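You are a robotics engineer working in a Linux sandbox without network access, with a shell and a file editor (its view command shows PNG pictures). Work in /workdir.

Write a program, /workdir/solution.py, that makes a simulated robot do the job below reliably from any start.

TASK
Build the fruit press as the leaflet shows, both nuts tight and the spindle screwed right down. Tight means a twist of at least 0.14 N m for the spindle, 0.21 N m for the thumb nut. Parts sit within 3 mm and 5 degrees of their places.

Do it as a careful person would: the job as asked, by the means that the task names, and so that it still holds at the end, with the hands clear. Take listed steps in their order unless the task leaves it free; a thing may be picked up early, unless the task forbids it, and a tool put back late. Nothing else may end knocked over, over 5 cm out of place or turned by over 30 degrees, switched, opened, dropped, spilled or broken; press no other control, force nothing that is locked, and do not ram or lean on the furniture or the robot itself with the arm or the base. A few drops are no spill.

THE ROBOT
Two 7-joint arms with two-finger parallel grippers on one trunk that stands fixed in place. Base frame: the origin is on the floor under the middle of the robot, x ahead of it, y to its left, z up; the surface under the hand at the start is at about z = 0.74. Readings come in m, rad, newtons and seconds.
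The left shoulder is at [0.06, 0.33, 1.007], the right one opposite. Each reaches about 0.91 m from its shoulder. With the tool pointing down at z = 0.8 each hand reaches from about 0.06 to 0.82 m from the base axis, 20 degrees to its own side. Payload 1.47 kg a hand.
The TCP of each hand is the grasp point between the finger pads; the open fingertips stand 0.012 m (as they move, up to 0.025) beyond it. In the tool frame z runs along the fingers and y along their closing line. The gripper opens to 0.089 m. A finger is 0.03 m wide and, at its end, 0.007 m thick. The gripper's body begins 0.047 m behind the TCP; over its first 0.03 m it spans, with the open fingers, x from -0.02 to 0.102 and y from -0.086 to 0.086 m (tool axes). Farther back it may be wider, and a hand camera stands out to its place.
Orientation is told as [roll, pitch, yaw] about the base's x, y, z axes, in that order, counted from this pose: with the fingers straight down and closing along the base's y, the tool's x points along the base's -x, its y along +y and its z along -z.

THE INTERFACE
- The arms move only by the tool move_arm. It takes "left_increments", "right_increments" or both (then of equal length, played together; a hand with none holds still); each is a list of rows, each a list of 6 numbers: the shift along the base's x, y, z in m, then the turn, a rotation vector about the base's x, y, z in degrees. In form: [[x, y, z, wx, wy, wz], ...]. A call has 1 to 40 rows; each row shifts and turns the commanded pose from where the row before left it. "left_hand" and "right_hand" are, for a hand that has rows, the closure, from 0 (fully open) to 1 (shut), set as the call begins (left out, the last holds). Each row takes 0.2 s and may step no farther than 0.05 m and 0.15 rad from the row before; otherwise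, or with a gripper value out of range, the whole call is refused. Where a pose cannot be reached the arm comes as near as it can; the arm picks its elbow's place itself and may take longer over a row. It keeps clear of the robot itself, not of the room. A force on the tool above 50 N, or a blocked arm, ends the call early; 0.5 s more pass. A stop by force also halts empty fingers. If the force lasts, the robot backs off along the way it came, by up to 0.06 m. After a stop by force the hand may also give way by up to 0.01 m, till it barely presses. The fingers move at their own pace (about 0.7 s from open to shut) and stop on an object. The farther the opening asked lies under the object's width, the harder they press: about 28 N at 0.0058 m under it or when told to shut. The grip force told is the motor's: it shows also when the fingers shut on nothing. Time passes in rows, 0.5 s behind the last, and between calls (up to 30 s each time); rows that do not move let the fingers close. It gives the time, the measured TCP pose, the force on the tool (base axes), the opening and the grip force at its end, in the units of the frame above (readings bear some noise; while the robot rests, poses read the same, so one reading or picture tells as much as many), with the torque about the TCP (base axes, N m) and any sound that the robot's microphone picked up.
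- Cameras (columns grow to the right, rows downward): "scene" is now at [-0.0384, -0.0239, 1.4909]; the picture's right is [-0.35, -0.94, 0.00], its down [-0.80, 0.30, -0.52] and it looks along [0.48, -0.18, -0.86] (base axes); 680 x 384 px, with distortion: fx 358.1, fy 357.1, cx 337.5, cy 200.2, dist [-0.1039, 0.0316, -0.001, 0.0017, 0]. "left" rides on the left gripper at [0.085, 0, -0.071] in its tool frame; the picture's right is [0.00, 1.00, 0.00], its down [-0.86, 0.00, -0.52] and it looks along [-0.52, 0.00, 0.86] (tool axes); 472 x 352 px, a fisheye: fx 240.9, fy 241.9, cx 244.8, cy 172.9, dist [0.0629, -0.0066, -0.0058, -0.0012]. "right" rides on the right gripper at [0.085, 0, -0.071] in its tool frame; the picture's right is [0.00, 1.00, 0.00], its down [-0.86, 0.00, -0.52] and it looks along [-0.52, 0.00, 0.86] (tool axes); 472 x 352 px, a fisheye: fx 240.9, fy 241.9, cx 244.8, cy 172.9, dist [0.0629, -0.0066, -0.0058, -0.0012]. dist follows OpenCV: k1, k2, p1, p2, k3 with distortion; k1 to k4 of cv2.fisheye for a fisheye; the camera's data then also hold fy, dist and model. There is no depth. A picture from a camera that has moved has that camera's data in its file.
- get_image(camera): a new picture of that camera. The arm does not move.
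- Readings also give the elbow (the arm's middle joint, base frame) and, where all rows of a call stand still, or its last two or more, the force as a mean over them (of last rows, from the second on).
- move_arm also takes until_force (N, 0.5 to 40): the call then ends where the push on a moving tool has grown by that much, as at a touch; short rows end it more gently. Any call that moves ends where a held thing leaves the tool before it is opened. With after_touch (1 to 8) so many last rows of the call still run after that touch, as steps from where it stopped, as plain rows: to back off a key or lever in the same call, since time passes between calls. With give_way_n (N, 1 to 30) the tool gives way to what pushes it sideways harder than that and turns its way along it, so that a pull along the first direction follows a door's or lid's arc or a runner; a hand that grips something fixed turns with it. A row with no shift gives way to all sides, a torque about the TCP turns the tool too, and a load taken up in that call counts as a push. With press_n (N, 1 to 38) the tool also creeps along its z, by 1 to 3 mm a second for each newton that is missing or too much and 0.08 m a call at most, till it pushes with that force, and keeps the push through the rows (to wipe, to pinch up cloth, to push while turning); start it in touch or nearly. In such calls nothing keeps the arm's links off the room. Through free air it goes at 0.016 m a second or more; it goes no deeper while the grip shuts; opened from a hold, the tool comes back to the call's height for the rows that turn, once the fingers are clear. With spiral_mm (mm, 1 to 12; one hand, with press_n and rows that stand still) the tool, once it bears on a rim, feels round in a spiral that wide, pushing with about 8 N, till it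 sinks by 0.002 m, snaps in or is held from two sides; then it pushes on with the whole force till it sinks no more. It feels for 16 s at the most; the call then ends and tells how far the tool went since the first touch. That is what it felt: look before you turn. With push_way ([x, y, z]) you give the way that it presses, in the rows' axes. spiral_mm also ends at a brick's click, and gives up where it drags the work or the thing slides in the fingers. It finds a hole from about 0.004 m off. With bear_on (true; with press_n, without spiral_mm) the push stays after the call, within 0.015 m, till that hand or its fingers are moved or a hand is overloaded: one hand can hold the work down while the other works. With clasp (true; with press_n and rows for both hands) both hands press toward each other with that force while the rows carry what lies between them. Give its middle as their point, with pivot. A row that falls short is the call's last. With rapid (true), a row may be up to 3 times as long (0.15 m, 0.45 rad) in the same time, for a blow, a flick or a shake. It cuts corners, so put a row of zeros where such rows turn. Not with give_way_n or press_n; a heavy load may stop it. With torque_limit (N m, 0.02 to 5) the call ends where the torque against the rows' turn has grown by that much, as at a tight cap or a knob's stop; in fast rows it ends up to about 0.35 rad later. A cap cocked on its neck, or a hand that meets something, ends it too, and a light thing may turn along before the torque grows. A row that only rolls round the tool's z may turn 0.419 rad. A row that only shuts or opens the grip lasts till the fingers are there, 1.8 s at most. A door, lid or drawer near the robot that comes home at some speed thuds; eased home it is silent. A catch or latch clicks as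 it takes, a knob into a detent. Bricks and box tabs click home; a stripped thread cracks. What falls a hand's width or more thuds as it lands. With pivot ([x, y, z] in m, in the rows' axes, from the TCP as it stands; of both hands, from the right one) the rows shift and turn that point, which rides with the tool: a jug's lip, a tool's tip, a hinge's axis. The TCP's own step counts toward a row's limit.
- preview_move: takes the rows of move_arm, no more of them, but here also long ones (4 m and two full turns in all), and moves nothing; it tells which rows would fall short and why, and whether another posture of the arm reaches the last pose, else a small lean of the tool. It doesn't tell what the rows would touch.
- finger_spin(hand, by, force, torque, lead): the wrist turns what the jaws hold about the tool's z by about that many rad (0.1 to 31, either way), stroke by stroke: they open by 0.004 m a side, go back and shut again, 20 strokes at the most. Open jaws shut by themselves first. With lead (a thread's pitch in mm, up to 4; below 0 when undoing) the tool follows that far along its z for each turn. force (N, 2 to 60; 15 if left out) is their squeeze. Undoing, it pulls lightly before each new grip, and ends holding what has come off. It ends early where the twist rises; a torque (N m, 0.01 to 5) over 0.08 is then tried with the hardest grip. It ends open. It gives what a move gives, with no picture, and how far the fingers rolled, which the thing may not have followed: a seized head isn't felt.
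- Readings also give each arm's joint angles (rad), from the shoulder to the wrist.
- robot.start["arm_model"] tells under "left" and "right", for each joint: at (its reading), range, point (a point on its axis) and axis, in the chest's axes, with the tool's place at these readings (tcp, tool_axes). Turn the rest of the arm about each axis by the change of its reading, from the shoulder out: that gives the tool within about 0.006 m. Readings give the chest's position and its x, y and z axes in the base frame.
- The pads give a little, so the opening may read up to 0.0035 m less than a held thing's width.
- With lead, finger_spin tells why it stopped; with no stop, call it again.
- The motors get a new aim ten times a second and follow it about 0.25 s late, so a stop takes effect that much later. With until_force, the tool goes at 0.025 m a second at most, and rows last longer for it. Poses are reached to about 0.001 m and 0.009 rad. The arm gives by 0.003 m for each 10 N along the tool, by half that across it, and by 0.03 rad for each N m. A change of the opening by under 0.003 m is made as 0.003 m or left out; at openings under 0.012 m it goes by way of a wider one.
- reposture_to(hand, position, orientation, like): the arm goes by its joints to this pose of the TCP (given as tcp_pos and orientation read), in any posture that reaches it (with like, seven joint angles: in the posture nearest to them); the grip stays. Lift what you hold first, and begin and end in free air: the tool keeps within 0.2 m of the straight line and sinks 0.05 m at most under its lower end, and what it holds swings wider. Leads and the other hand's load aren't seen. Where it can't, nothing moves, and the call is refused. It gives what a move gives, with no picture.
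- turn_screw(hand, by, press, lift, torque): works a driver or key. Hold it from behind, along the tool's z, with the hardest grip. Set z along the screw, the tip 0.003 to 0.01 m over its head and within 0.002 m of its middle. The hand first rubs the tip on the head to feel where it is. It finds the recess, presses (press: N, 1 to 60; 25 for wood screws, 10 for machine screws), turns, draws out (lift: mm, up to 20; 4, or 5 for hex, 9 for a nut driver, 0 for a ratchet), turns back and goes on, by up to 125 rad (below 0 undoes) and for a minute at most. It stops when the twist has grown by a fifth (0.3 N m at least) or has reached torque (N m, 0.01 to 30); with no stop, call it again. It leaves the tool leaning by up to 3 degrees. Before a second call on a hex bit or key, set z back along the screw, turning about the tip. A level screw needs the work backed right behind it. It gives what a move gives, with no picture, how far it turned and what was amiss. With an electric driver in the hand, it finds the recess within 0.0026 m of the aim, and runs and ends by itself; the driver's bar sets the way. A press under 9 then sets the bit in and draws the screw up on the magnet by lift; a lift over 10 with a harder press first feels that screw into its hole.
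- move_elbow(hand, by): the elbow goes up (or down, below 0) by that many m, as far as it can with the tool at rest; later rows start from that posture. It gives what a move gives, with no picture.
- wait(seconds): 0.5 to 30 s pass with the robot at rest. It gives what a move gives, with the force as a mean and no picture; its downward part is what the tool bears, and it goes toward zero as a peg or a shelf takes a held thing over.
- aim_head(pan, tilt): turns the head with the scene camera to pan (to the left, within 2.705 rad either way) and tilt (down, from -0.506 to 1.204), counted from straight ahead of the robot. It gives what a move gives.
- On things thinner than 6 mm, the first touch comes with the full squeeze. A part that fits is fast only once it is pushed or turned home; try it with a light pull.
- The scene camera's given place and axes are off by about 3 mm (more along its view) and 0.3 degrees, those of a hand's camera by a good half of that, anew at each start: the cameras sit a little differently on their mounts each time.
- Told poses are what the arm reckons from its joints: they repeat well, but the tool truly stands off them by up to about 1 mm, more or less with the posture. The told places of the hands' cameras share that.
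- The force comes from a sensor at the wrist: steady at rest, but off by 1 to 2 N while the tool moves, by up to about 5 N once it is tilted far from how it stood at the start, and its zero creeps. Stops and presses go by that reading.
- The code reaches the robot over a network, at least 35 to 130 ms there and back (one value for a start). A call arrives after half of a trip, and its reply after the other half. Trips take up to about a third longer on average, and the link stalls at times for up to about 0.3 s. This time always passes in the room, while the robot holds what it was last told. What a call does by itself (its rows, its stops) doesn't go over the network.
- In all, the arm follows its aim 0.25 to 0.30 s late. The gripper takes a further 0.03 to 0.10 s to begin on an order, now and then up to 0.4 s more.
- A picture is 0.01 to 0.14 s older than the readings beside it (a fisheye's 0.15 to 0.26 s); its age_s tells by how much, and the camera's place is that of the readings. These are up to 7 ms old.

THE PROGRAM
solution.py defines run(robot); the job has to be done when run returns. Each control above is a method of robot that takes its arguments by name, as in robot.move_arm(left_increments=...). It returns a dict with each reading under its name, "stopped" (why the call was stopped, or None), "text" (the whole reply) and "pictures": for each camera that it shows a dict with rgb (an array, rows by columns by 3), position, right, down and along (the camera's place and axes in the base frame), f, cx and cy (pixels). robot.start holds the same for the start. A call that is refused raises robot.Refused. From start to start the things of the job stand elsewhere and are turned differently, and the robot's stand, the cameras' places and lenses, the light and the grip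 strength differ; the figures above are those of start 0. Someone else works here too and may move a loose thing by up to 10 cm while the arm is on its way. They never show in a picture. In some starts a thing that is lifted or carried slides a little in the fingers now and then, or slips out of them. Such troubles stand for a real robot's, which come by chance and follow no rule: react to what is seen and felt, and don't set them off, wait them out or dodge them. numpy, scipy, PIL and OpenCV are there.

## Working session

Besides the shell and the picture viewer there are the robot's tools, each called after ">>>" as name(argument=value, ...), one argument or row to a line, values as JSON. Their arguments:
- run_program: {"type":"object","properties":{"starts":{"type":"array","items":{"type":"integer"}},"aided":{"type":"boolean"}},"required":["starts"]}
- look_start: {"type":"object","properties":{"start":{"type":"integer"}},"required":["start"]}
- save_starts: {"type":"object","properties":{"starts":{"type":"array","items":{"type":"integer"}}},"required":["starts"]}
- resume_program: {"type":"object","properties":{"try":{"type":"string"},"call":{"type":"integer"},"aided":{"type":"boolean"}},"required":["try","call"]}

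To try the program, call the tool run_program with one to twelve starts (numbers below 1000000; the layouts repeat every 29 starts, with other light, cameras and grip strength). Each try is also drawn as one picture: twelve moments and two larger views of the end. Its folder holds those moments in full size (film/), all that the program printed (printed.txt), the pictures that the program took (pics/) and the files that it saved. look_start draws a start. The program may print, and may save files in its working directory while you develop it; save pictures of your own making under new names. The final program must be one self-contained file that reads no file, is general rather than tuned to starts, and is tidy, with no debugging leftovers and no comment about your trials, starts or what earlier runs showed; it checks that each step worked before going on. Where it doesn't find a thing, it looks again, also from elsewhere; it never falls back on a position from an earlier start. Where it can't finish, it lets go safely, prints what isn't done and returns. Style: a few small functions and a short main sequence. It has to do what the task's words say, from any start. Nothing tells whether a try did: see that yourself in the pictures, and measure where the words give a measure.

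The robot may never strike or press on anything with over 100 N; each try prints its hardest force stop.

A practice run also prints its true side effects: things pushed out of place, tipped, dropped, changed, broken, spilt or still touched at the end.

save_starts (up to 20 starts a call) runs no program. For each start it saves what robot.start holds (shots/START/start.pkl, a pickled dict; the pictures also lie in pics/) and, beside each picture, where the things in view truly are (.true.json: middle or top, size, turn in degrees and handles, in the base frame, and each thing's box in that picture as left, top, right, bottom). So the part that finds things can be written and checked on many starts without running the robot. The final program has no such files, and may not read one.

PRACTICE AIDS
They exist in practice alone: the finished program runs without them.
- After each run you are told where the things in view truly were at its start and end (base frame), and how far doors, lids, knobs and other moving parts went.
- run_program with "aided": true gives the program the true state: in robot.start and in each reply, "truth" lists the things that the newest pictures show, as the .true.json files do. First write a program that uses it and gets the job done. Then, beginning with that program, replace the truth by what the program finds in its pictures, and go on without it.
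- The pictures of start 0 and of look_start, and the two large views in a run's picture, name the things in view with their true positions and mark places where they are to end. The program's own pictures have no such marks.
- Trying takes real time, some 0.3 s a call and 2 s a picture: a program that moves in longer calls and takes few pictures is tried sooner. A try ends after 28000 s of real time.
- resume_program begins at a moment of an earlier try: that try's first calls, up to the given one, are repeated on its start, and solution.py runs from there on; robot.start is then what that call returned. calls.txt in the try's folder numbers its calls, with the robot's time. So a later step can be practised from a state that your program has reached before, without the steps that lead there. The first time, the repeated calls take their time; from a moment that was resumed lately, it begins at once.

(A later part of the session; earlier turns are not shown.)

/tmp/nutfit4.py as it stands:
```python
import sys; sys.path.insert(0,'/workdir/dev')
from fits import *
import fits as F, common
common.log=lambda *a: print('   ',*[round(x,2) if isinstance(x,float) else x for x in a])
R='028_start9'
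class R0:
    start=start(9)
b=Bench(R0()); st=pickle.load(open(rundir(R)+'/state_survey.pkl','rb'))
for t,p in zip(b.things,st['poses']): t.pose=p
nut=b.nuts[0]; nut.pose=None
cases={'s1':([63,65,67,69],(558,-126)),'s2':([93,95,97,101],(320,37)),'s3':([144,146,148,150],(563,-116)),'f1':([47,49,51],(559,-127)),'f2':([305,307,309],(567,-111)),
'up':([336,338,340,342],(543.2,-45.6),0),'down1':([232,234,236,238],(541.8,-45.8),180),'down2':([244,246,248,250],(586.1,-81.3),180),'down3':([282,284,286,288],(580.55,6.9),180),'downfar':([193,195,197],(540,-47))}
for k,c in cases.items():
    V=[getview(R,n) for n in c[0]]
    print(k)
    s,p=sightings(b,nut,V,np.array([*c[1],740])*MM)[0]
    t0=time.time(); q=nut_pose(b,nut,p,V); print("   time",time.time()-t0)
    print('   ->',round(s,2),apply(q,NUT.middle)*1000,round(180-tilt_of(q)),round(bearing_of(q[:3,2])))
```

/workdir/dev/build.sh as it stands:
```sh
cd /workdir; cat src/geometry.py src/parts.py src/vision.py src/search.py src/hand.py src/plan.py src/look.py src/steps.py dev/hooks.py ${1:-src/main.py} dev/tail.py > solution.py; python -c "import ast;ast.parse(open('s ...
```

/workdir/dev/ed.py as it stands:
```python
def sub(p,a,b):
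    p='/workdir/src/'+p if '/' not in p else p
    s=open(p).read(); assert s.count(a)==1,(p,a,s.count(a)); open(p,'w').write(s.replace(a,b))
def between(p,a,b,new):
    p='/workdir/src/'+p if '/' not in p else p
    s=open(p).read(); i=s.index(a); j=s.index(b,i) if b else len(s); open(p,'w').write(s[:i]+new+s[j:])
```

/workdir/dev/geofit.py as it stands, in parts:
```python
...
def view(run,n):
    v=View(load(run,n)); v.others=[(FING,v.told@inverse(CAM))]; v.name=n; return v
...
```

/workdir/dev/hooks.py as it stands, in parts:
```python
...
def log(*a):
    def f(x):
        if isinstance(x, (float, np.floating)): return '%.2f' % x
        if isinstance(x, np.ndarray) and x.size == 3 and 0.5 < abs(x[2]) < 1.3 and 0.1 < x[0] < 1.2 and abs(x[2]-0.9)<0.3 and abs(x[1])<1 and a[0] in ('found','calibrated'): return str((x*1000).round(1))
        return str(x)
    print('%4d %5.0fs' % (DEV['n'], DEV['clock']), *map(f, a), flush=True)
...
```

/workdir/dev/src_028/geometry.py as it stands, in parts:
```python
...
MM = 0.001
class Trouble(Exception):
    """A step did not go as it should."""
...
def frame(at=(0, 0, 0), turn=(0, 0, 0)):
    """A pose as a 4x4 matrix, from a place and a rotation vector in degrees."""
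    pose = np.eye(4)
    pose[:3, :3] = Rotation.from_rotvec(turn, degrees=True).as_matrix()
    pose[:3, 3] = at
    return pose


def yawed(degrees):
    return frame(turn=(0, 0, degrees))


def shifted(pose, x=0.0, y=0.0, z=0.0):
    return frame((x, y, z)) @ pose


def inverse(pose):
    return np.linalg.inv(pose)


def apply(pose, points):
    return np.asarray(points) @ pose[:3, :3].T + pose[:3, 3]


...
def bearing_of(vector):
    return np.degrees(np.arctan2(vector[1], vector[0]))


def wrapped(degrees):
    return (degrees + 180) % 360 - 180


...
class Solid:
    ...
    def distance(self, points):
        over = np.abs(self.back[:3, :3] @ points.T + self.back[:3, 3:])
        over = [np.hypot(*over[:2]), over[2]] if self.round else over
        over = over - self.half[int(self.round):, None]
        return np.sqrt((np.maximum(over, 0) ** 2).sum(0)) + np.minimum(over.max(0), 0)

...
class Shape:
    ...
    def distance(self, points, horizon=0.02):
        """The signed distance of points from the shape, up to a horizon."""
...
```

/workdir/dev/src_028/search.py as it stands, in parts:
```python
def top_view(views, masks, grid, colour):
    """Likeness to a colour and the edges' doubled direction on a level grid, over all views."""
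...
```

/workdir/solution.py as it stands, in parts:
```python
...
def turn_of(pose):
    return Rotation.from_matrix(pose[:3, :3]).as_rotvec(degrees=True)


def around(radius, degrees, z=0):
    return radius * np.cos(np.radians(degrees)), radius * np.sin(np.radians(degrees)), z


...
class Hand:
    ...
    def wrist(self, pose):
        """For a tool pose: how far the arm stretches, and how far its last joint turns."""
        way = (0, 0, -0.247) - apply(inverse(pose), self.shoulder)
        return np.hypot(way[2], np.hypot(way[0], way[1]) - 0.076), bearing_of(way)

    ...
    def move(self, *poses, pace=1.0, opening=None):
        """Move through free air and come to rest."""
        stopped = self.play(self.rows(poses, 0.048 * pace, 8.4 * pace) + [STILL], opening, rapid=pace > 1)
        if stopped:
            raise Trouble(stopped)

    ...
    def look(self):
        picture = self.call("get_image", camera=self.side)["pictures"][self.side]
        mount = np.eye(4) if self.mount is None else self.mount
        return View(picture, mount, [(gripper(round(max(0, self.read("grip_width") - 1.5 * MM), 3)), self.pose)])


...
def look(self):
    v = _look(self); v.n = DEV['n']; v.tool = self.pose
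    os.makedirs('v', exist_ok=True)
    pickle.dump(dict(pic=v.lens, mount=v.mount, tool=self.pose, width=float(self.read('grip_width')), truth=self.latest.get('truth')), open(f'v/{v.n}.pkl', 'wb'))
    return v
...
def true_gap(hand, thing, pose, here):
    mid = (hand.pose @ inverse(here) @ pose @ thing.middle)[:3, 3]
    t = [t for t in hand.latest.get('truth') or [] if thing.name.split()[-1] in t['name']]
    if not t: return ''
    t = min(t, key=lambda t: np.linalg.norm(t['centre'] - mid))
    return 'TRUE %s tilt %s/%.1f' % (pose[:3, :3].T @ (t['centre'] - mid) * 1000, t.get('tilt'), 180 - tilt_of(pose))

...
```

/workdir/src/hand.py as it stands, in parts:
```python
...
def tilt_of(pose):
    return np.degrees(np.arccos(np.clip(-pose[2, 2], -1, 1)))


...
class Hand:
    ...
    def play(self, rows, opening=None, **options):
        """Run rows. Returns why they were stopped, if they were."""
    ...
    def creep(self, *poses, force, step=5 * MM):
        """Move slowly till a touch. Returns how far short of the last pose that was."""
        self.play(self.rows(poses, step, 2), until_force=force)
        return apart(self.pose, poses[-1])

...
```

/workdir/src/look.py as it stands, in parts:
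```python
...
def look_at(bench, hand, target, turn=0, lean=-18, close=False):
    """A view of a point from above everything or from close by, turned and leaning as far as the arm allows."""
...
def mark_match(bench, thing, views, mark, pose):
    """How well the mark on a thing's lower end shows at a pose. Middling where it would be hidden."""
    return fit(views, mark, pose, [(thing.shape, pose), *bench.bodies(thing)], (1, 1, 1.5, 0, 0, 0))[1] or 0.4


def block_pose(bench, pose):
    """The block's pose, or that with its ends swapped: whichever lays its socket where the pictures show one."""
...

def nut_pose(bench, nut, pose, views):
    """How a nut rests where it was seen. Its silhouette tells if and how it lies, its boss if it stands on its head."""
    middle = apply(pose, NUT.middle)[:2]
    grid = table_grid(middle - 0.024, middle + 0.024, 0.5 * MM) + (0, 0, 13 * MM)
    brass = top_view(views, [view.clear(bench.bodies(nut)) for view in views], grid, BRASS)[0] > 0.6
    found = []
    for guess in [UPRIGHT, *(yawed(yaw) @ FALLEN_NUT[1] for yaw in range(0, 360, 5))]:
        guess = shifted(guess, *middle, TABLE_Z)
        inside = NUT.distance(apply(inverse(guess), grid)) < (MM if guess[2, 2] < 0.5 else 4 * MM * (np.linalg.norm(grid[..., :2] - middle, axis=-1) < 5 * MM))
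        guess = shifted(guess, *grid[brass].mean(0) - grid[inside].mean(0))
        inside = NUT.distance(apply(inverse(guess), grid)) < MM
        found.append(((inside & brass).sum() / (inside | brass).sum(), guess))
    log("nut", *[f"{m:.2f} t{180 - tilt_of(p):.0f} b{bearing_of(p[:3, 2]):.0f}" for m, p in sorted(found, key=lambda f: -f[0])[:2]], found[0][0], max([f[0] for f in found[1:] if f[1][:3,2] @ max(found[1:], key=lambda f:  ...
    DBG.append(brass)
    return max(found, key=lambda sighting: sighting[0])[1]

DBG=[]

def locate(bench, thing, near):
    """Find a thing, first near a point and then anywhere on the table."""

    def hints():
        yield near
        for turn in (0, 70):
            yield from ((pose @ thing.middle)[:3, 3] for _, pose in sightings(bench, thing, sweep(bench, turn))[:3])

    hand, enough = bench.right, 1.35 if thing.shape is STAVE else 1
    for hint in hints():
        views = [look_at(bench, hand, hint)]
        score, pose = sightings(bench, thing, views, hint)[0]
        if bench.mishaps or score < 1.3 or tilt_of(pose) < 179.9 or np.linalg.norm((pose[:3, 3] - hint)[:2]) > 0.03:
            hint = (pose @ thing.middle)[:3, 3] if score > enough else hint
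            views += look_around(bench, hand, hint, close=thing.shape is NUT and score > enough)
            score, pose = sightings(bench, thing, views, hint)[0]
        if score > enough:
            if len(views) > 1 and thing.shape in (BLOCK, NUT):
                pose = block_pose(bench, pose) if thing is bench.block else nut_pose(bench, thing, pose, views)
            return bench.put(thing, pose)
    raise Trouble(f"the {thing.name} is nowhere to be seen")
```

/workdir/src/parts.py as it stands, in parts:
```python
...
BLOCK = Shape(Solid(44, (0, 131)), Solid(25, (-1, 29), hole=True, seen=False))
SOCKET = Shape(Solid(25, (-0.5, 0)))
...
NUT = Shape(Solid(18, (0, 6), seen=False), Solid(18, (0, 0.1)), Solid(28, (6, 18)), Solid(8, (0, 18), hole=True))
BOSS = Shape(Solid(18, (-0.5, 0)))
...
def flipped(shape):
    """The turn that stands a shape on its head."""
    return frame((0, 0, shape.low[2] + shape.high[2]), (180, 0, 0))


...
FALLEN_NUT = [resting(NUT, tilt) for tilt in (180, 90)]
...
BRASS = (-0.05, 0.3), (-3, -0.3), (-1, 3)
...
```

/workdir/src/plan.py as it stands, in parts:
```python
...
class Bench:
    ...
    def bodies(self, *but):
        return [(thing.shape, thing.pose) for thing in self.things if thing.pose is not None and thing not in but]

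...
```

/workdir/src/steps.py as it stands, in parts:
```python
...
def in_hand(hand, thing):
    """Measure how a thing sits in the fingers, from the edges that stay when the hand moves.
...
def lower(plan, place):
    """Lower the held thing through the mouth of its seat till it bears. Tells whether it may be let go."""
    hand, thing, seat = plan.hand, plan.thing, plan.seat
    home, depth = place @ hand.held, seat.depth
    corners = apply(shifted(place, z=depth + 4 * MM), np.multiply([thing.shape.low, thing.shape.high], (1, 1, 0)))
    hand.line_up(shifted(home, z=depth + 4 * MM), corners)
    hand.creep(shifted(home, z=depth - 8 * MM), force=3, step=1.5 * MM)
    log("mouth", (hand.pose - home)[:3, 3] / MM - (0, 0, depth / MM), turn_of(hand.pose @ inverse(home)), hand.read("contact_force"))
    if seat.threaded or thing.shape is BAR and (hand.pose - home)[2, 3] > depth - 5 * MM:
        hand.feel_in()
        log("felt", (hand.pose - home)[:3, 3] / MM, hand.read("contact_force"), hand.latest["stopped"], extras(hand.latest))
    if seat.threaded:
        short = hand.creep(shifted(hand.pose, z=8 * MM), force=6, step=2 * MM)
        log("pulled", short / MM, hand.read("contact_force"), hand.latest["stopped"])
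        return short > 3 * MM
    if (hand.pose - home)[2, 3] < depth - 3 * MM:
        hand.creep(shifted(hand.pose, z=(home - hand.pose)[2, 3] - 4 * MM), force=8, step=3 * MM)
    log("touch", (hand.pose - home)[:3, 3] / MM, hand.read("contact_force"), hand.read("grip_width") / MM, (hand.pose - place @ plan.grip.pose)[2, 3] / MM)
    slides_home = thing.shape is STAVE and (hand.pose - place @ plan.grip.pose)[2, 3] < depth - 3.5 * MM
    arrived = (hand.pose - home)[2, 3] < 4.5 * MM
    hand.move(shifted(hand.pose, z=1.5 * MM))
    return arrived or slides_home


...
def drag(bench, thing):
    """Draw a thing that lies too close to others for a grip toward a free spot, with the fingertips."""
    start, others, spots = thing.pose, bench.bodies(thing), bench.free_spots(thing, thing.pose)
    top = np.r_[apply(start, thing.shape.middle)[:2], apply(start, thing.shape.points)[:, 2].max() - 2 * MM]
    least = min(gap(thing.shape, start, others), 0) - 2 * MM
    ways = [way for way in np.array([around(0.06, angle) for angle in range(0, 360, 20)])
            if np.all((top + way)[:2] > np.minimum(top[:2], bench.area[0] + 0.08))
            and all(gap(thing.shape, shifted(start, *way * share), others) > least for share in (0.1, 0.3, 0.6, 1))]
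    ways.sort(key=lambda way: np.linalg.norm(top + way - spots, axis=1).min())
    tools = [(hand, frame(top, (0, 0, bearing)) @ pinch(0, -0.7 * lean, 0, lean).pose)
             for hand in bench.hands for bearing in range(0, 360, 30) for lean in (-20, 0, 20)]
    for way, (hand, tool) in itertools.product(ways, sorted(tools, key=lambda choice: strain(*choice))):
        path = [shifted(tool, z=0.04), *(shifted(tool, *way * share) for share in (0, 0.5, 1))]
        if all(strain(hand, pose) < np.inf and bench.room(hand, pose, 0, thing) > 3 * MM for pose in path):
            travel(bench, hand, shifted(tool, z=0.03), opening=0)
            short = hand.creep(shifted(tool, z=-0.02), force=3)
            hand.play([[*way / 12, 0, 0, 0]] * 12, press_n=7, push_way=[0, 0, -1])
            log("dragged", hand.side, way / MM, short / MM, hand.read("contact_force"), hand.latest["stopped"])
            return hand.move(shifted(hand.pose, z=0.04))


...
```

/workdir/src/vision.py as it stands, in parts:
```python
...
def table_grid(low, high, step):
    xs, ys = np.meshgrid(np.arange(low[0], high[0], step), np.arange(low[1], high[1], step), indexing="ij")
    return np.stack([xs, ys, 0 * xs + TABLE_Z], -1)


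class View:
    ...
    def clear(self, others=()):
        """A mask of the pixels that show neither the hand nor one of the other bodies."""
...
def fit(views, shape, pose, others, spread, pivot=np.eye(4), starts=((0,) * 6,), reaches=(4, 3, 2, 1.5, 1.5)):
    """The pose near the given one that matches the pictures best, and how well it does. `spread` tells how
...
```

View /workdir/dev/a.png

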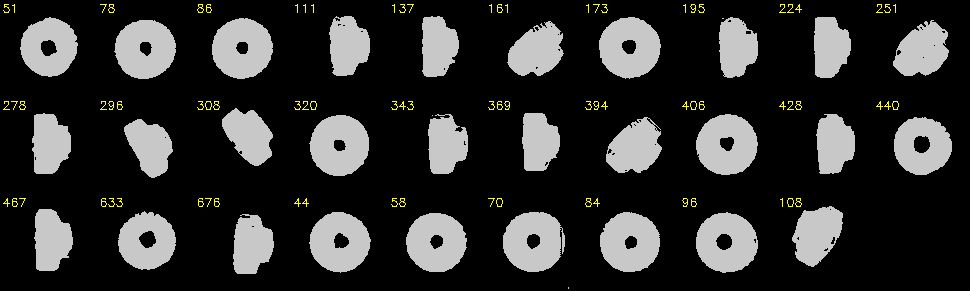

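```bash
cd /workdir; python - <<'EOF'
import sys; sys.path.insert(0,'dev')
from ed import *
between('look.py','def nut_pose','def locate','''def nut_pose(bench, nut, pose, views):
    """How a nut rests where it was seen: its silhouette tells if and how it lies, its boss if it stands on its head."""
    middle = apply(pose, NUT.middle)[:2]
    grid = table_grid(middle - 0.024, middle + 0.024, 0.5 * MM)
    brass = top_view(views, [view.clear(bench.bodies(nut)) for view in views], grid + (0, 0, 13 * MM), BRASS)[0] > 0.6
    if not brass.any():
        return pose

    def overlap(guess):
        inside = NUT.distance(apply(inverse(guess), grid + (0, 0, 9 * MM))) < 0.5 * MM
        return (inside & brass).sum() / (inside | brass).sum()

    spot = frame(grid[brass].mean(0))
    lying = max((spot @ yawed(yaw) @ shifted(FALLEN_NUT[1], y=MM) for yaw in range(0, 360, 5)), key=overlap)
    log("nut", overlap(lying), overlap(lying @ flipped(NUT)), overlap(spot), bearing_of(lying[:3, 2]), mark_match(bench, nut, views, BOSS, spot @ FALLEN_NUT[0]))
    if overlap(lying) > overlap(spot):
        return lying
    return spot @ FALLEN_NUT[0] if mark_match(bench, nut, views, BOSS, spot @ FALLEN_NUT[0]) > 0.3 else spot


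''')
sub('steps.py','''            hand.play([[*way / 12, 0, 0, 0]] * 12, press_n=7, push_way=[0, 0, -1])
''','''            hand.creep(*(shifted(hand.pose, *way[:2] * share, -2 * MM) for share in (0, 1)), force=20)
''')
sub('steps.py','''    if seat.threaded:
        short =''','''    if seat.threaded and (hand.pose - home)[2, 3] < -15 * MM:
        raise Trouble("it slides over the thread")
    if seat.threaded:
        short =''')
EOF
sed -i '/common.DBG/d; /^mont/d' /tmp/nutfit5.py; OMP_NUM_THREADS=1 python -u /tmp/nutfit5.py;  OMP_NUM_THREADS=1 python -u /tmp/nutfit4.py | grep -v "found\|time"
```

```text
51 0.88 t180 b-90     nut 0.61 0.57 0.94 80.0 0.64  -> [605.9561 -85.3523 749.    ] 0.6s
78 0.83 t0 b0     nut 0.59 0.57 0.91 45.0 0.3  -> [561.654  -66.3372 749.    ] 0.6s
86 0.96 t0 b0     nut 0.58 0.57 0.9 -90.0 0.34  -> [562.0462 -66.4839 749.    ] 0.6s
111 0.89 t90 b-89     nut 0.88 0.71 0.62 -90.0 0.42  -> [ 562.2379 -121.7873  754.    ] 0.4s
137 0.73 t89 b-91     nut 0.85 0.67 0.57 -85.0 0.5  -> [316.0167  28.7455 754.    ] 0.4s
161 0.80 t89 b-137     nut 0.81 0.68 0.69 -140.0 0.45  -> [ 539.6565 -195.191   754.    ] 0.4s
173 0.83 t0 b0     nut 0.56 0.54 0.88 180.0 0.32  -> [ 549.2032 -173.105   749.    ] 0.6s
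195 0.75 t90 b-90     nut 0.89 0.71 0.6 -90.0 0.43  -> [ 567.6979 -121.6425  754.    ] 0.4s
224 0.77 t90 b-90     nut 0.85 0.68 0.57 -85.0 0.46  -> [319.0864  28.7184 754.    ] 0.4s
251 0.74 t90 b-133     nut 0.8 0.67 0.69 -130.0 0.44  -> [ 539.4991 -193.4279  754.    ] 0.4s
278 0.63 t180 b-90     nut 0.87 0.69 0.59 -85.0 0.51  -> [313.8213  28.3293 754.    ] 0.4s
296 0.84 t89 b-60     nut 0.88 0.69 0.6 -65.0 0.49  -> [314.198   26.7451 754.    ] 0.4s
308 0.97 t90 b-51     nut 0.87 0.71 0.62 -50.0 0.57  -> [334.3842  39.9702 754.    ] 0.4s
320 0.95 t0 b0     nut 0.6 0.58 0.9 -90.0 0.03  -> [331.0195  66.6562 749.    ] 0.6s
343 0.83 t90 b-89     nut 0.9 0.71 0.61 -90.0 0.43  -> [ 564.3332 -120.2206  754.    ] 0.4s
369 0.76 t90 b-91     nut 0.88 0.69 0.58 -85.0 0.47  -> [318.1518  27.7344 754.    ] 0.4s
394 0.82 t90 b-134     nut 0.81 0.69 0.7 -135.0 0.47  -> [ 538.823  -193.7498  754.    ] 0.4s
406 0.91 t0 b0     nut 0.56 0.54 0.88 -150.0 0.34  -> [ 549.5602 -174.0855  749.    ] 0.6s
428 0.77 t90 b-89     nut 0.89 0.72 0.6 -90.0 0.49  -> [ 556.2108 -121.6373  754.    ] 0.4s
440 1.00 t180 b-90     nut 0.59 0.56 0.93 135.0 0.71  -> [ 553.833  -139.1436  749.    ] 0.6s
467 0.63 t88 b89     nut 0.85 0.68 0.58 -85.0 0.48  -> [326.4724  29.7074 754.    ] 0.4s
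633 0.75 t180 b-90     nut 0.6 0.58 0.94 45.0 0.61  -> [541.4803 -46.702  749.    ] 0.6s
676 0.88 t90 b-94     nut 0.89 0.71 0.62 -95.0 0.46  -> [ 576.3581 -122.615   754.    ] 0.4s
44 0.94 t0 b0     nut 0.57 0.55 0.91 135.0 0.26  -> [ 296.6928 -470.5218  749.    ] 0.5s
58 0.98 t0 b0     nut 0.59 0.57 0.92 -90.0 0.34  -> [ 344.7568 -454.6642  749.    ] 0.6s
70 0.91 t0 b0     nut 0.56 0.54 0.87 -45.0 0.28  -> [ 357.9032 -397.0698  749.    ] 0.6s
84 0.97 t0 b0     nut 0.59 0.57 0.92 135.0 0.34  -> [ 403.4511 -435.5717  749.    ] 0.6s
96 0.96 t0 b0     nut 0.55 0.53 0.87 135.0 0.34  -> [ 465.1973 -401.1937  749.    ] 0.6s
108 0.90 t90 b59     nut 0.81 0.68 0.66 60.0 0.49  -> [ 521.372 -402.809  754.   ] 0.4s
s1
    nut 0.9 0.72 0.64 -90.0 0.43
   -> 1.54 [ 558.1549 -122.0691  754.    ] 90 -90
s2
    nut 0.88 0.72 0.62 90.0 0.49
   -> 1.36 [319.4142  31.9357 754.    ] 90 90
s3
    nut 0.88 0.7 0.63 -95.0 0.42
   -> 1.25 [ 563.1019 -114.5146  754.    ] 90 -95
f1
    nut 0.9 0.7 0.62 -90.0 0.51
   -> 1.5 [ 558.0492 -122.0601  754.    ] 90 -90
f2
    nut 0.89 0.71 0.65 -95.0 0.56
   -> 1.49 [ 568.4592 -119.6806  754.    ] 90 -95
up
    nut 0.57 0.56 0.89 -45.0 0.42
   -> 1.75 [543.1098 -45.7861 749.    ] 180 -90
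down1
    nut 0.61 0.58 0.95 -0.0 0.63
   -> 1.57 [542.0218 -45.1834 749.    ] 180 -90
down2
    nut 0.62 0.57 0.94 -135.0 0.63
   -> 1.55 [585.8621 -81.3207 749.    ] 180 -90
down3
    nut 0.66 0.61 0.8 110.0 0.65
   -> 1.52 [580.6165   6.849  749.    ] 180 -90
downfar
    nut 0.68 0.65 0.91 -135.0 0.71
   -> 1.67 [537.9697 -48.9075 749.    ] 180 -90
```

```bash
cd /workdir; python - <<'EOF'
import sys; sys.path.insert(0,'dev')
from ed import *
between('look.py','def mark_match','def nut_pose','''def block_pose(bench, pose):
    """The block's pose, or that with its ends swapped: whichever lays its socket where the pictures show one."""
    hand, poses, views = bench.right, (pose, pose @ flipped(BLOCK)), []
    for end in poses:
        turn = wrapped(bearing_of(-end[:3, 2]) - bearing_of(end[:3, 3] - hand.shoulder))
        views += [look_at(bench, hand, end[:3, 3], turn * (tilt_of(end) > 45), 20)] if tilt_of(end) < 135 else []
    matches = [fit(views, SOCKET, end, [(BLOCK, end), *bench.bodies(bench.block)], (1.5, 1.5, 2, 0, 0, 0))[1] for end in poses]
    log("socket", *matches)
    return poses[np.argmax([match or 0.4 for match in matches])]


''')
between('look.py','    log("nut", overlap','def locate','''    boss = fit(views, BOSS, spot @ FALLEN_NUT[0], bench.bodies(nut), (0.5, 0.5, 0.5, 0, 0, 0), reaches=(2, 1.5))[1]
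    log("nut", overlap(lying), overlap(lying @ flipped(NUT)), overlap(spot), bearing_of(lying[:3, 2]), boss)
    return lying if overlap(lying) > overlap(spot) else spot @ FALLEN_NUT[0] if boss > 0.3 else spot


''')
EOF
OMP_NUM_THREADS=1 python -u /tmp/nutfit5.py | grep "749\. ";  OMP_NUM_THREADS=1 python -u /tmp/nutfit4.py | grep -v "found\|time" | tail -15
```

```text
51 0.88 t180 b-90     nut 0.61 0.57 0.94 80.0 0.63  -> [605.9561 -85.3523 749.    ] 0.4s
78 0.83 t0 b0     nut 0.59 0.57 0.91 45.0 0.02  -> [561.654  -66.3372 749.    ] 0.4s
86 0.96 t0 b0     nut 0.58 0.57 0.9 -90.0 0.01  -> [562.0462 -66.4839 749.    ] 0.4s
173 0.83 t0 b0     nut 0.56 0.54 0.88 180.0 0.01  -> [ 549.2032 -173.105   749.    ] 0.4s
320 0.95 t0 b0     nut 0.6 0.58 0.9 -90.0 0.02  -> [331.0195  66.6562 749.    ] 0.4s
406 0.91 t0 b0     nut 0.56 0.54 0.88 -150.0 0.02  -> [ 549.5602 -174.0855  749.    ] 0.4s
440 1.00 t180 b-90     nut 0.59 0.56 0.93 135.0 0.71  -> [ 553.833  -139.1436  749.    ] 0.4s
633 0.75 t180 b-90     nut 0.6 0.58 0.94 45.0 0.58  -> [541.4803 -46.702  749.    ] 0.4s
44 0.94 t0 b0     nut 0.57 0.55 0.91 135.0 0.03  -> [ 296.6928 -470.5218  749.    ] 0.4s
58 0.98 t0 b0     nut 0.59 0.57 0.92 -90.0 0.02  -> [ 344.7568 -454.6642  749.    ] 0.4s
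70 0.91 t0 b0     nut 0.56 0.54 0.87 -45.0 0.01  -> [ 357.9032 -397.0698  749.    ] 0.3s
84 0.97 t0 b0     nut 0.59 0.57 0.92 135.0 0.04  -> [ 403.4511 -435.5717  749.    ] 0.4s
96 0.96 t0 b0     nut 0.55 0.53 0.87 135.0 0.02  -> [ 465.1973 -401.1937  749.    ] 0.3s
up
    nut 0.57 0.56 0.89 -45.0 0.02
   -> 1.75 [543.1098 -45.7861 749.    ] 0 0
down1
    nut 0.61 0.58 0.95 -0.0 0.62
   -> 1.57 [542.0218 -45.1834 749.    ] 180 -90
down2
    nut 0.62 0.57 0.94 -135.0 0.6
   -> 1.55 [585.8621 -81.3207 749.    ] 180 -90
down3
    nut 0.66 0.61 0.8 110.0 0.63
   -> 1.52 [580.6165   6.849  749.    ] 180 -90
downfar
    nut 0.68 0.65 0.91 -135.0 0.68
   -> 1.67 [537.9697 -48.9075 749.    ] 180 -90
```

```bash
cd /workdir; python - <<'EOF'
import sys; sys.path.insert(0,'dev')
from ed import *
between('steps.py','def in_hand','def lower','''def in_hand(hand, thing):
    """Measure how a thing sits in the fingers, from the edges that stay when the hand moves.
    Returns the views taken, or none if they do not show it."""
    views, here = [hand.look()], hand.pose
    inward = bearing_of(hand.shoulder - here[:3, 3]) + 180 * (hand.wrist(here)[0] < 0.3)
    for turn in (-40, 40):
        hand.move(shifted(here, *around(0.035, inward + turn)))
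        views.append(hand.look())
    overlay = copy.copy(views[0])
    overlay.images = [view.image for view in views]
    pads = frame(apply(hand.held, (0, 0, 0.015)), (0, 0, bearing_of(hand.held[:3, 1]) - 90))

    def match_from(*pitches):
        slips = [(0, 0, z, 0, pitch, 0) for z in (0, -2.5, -5, -8) for pitch in sorted({*pitches, *np.negative(pitches)}, key=abs)]
        return fit([overlay], thing.shape, here @ inverse(hand.held), (), (1, 0.5, 2, 1, 2, 1), pads, slips)

    pose, match = match_from(0, 2, 4.5, 8)
    if match < 0.6 and (swung := match_from(*range(11, 30, 3)))[1] > match + 0.1:
        pose, match = swung
    log("in hand", thing.name, match, "foot", (hand.held @ inverse(here) @ pose)[:3, 3] / MM, turn_of(hand.held @ inverse(here) @ pose), true_gap(hand, thing, pose, here))
    if match < 0.42:
        return []
    hand.held = inverse(pose) @ here
    return views


''')
EOF
sh dev/build.sh; cp -r src dev/src_030; python -m pyflakes solution.py 2>/dev/null | head
```

```text
(no output)
```

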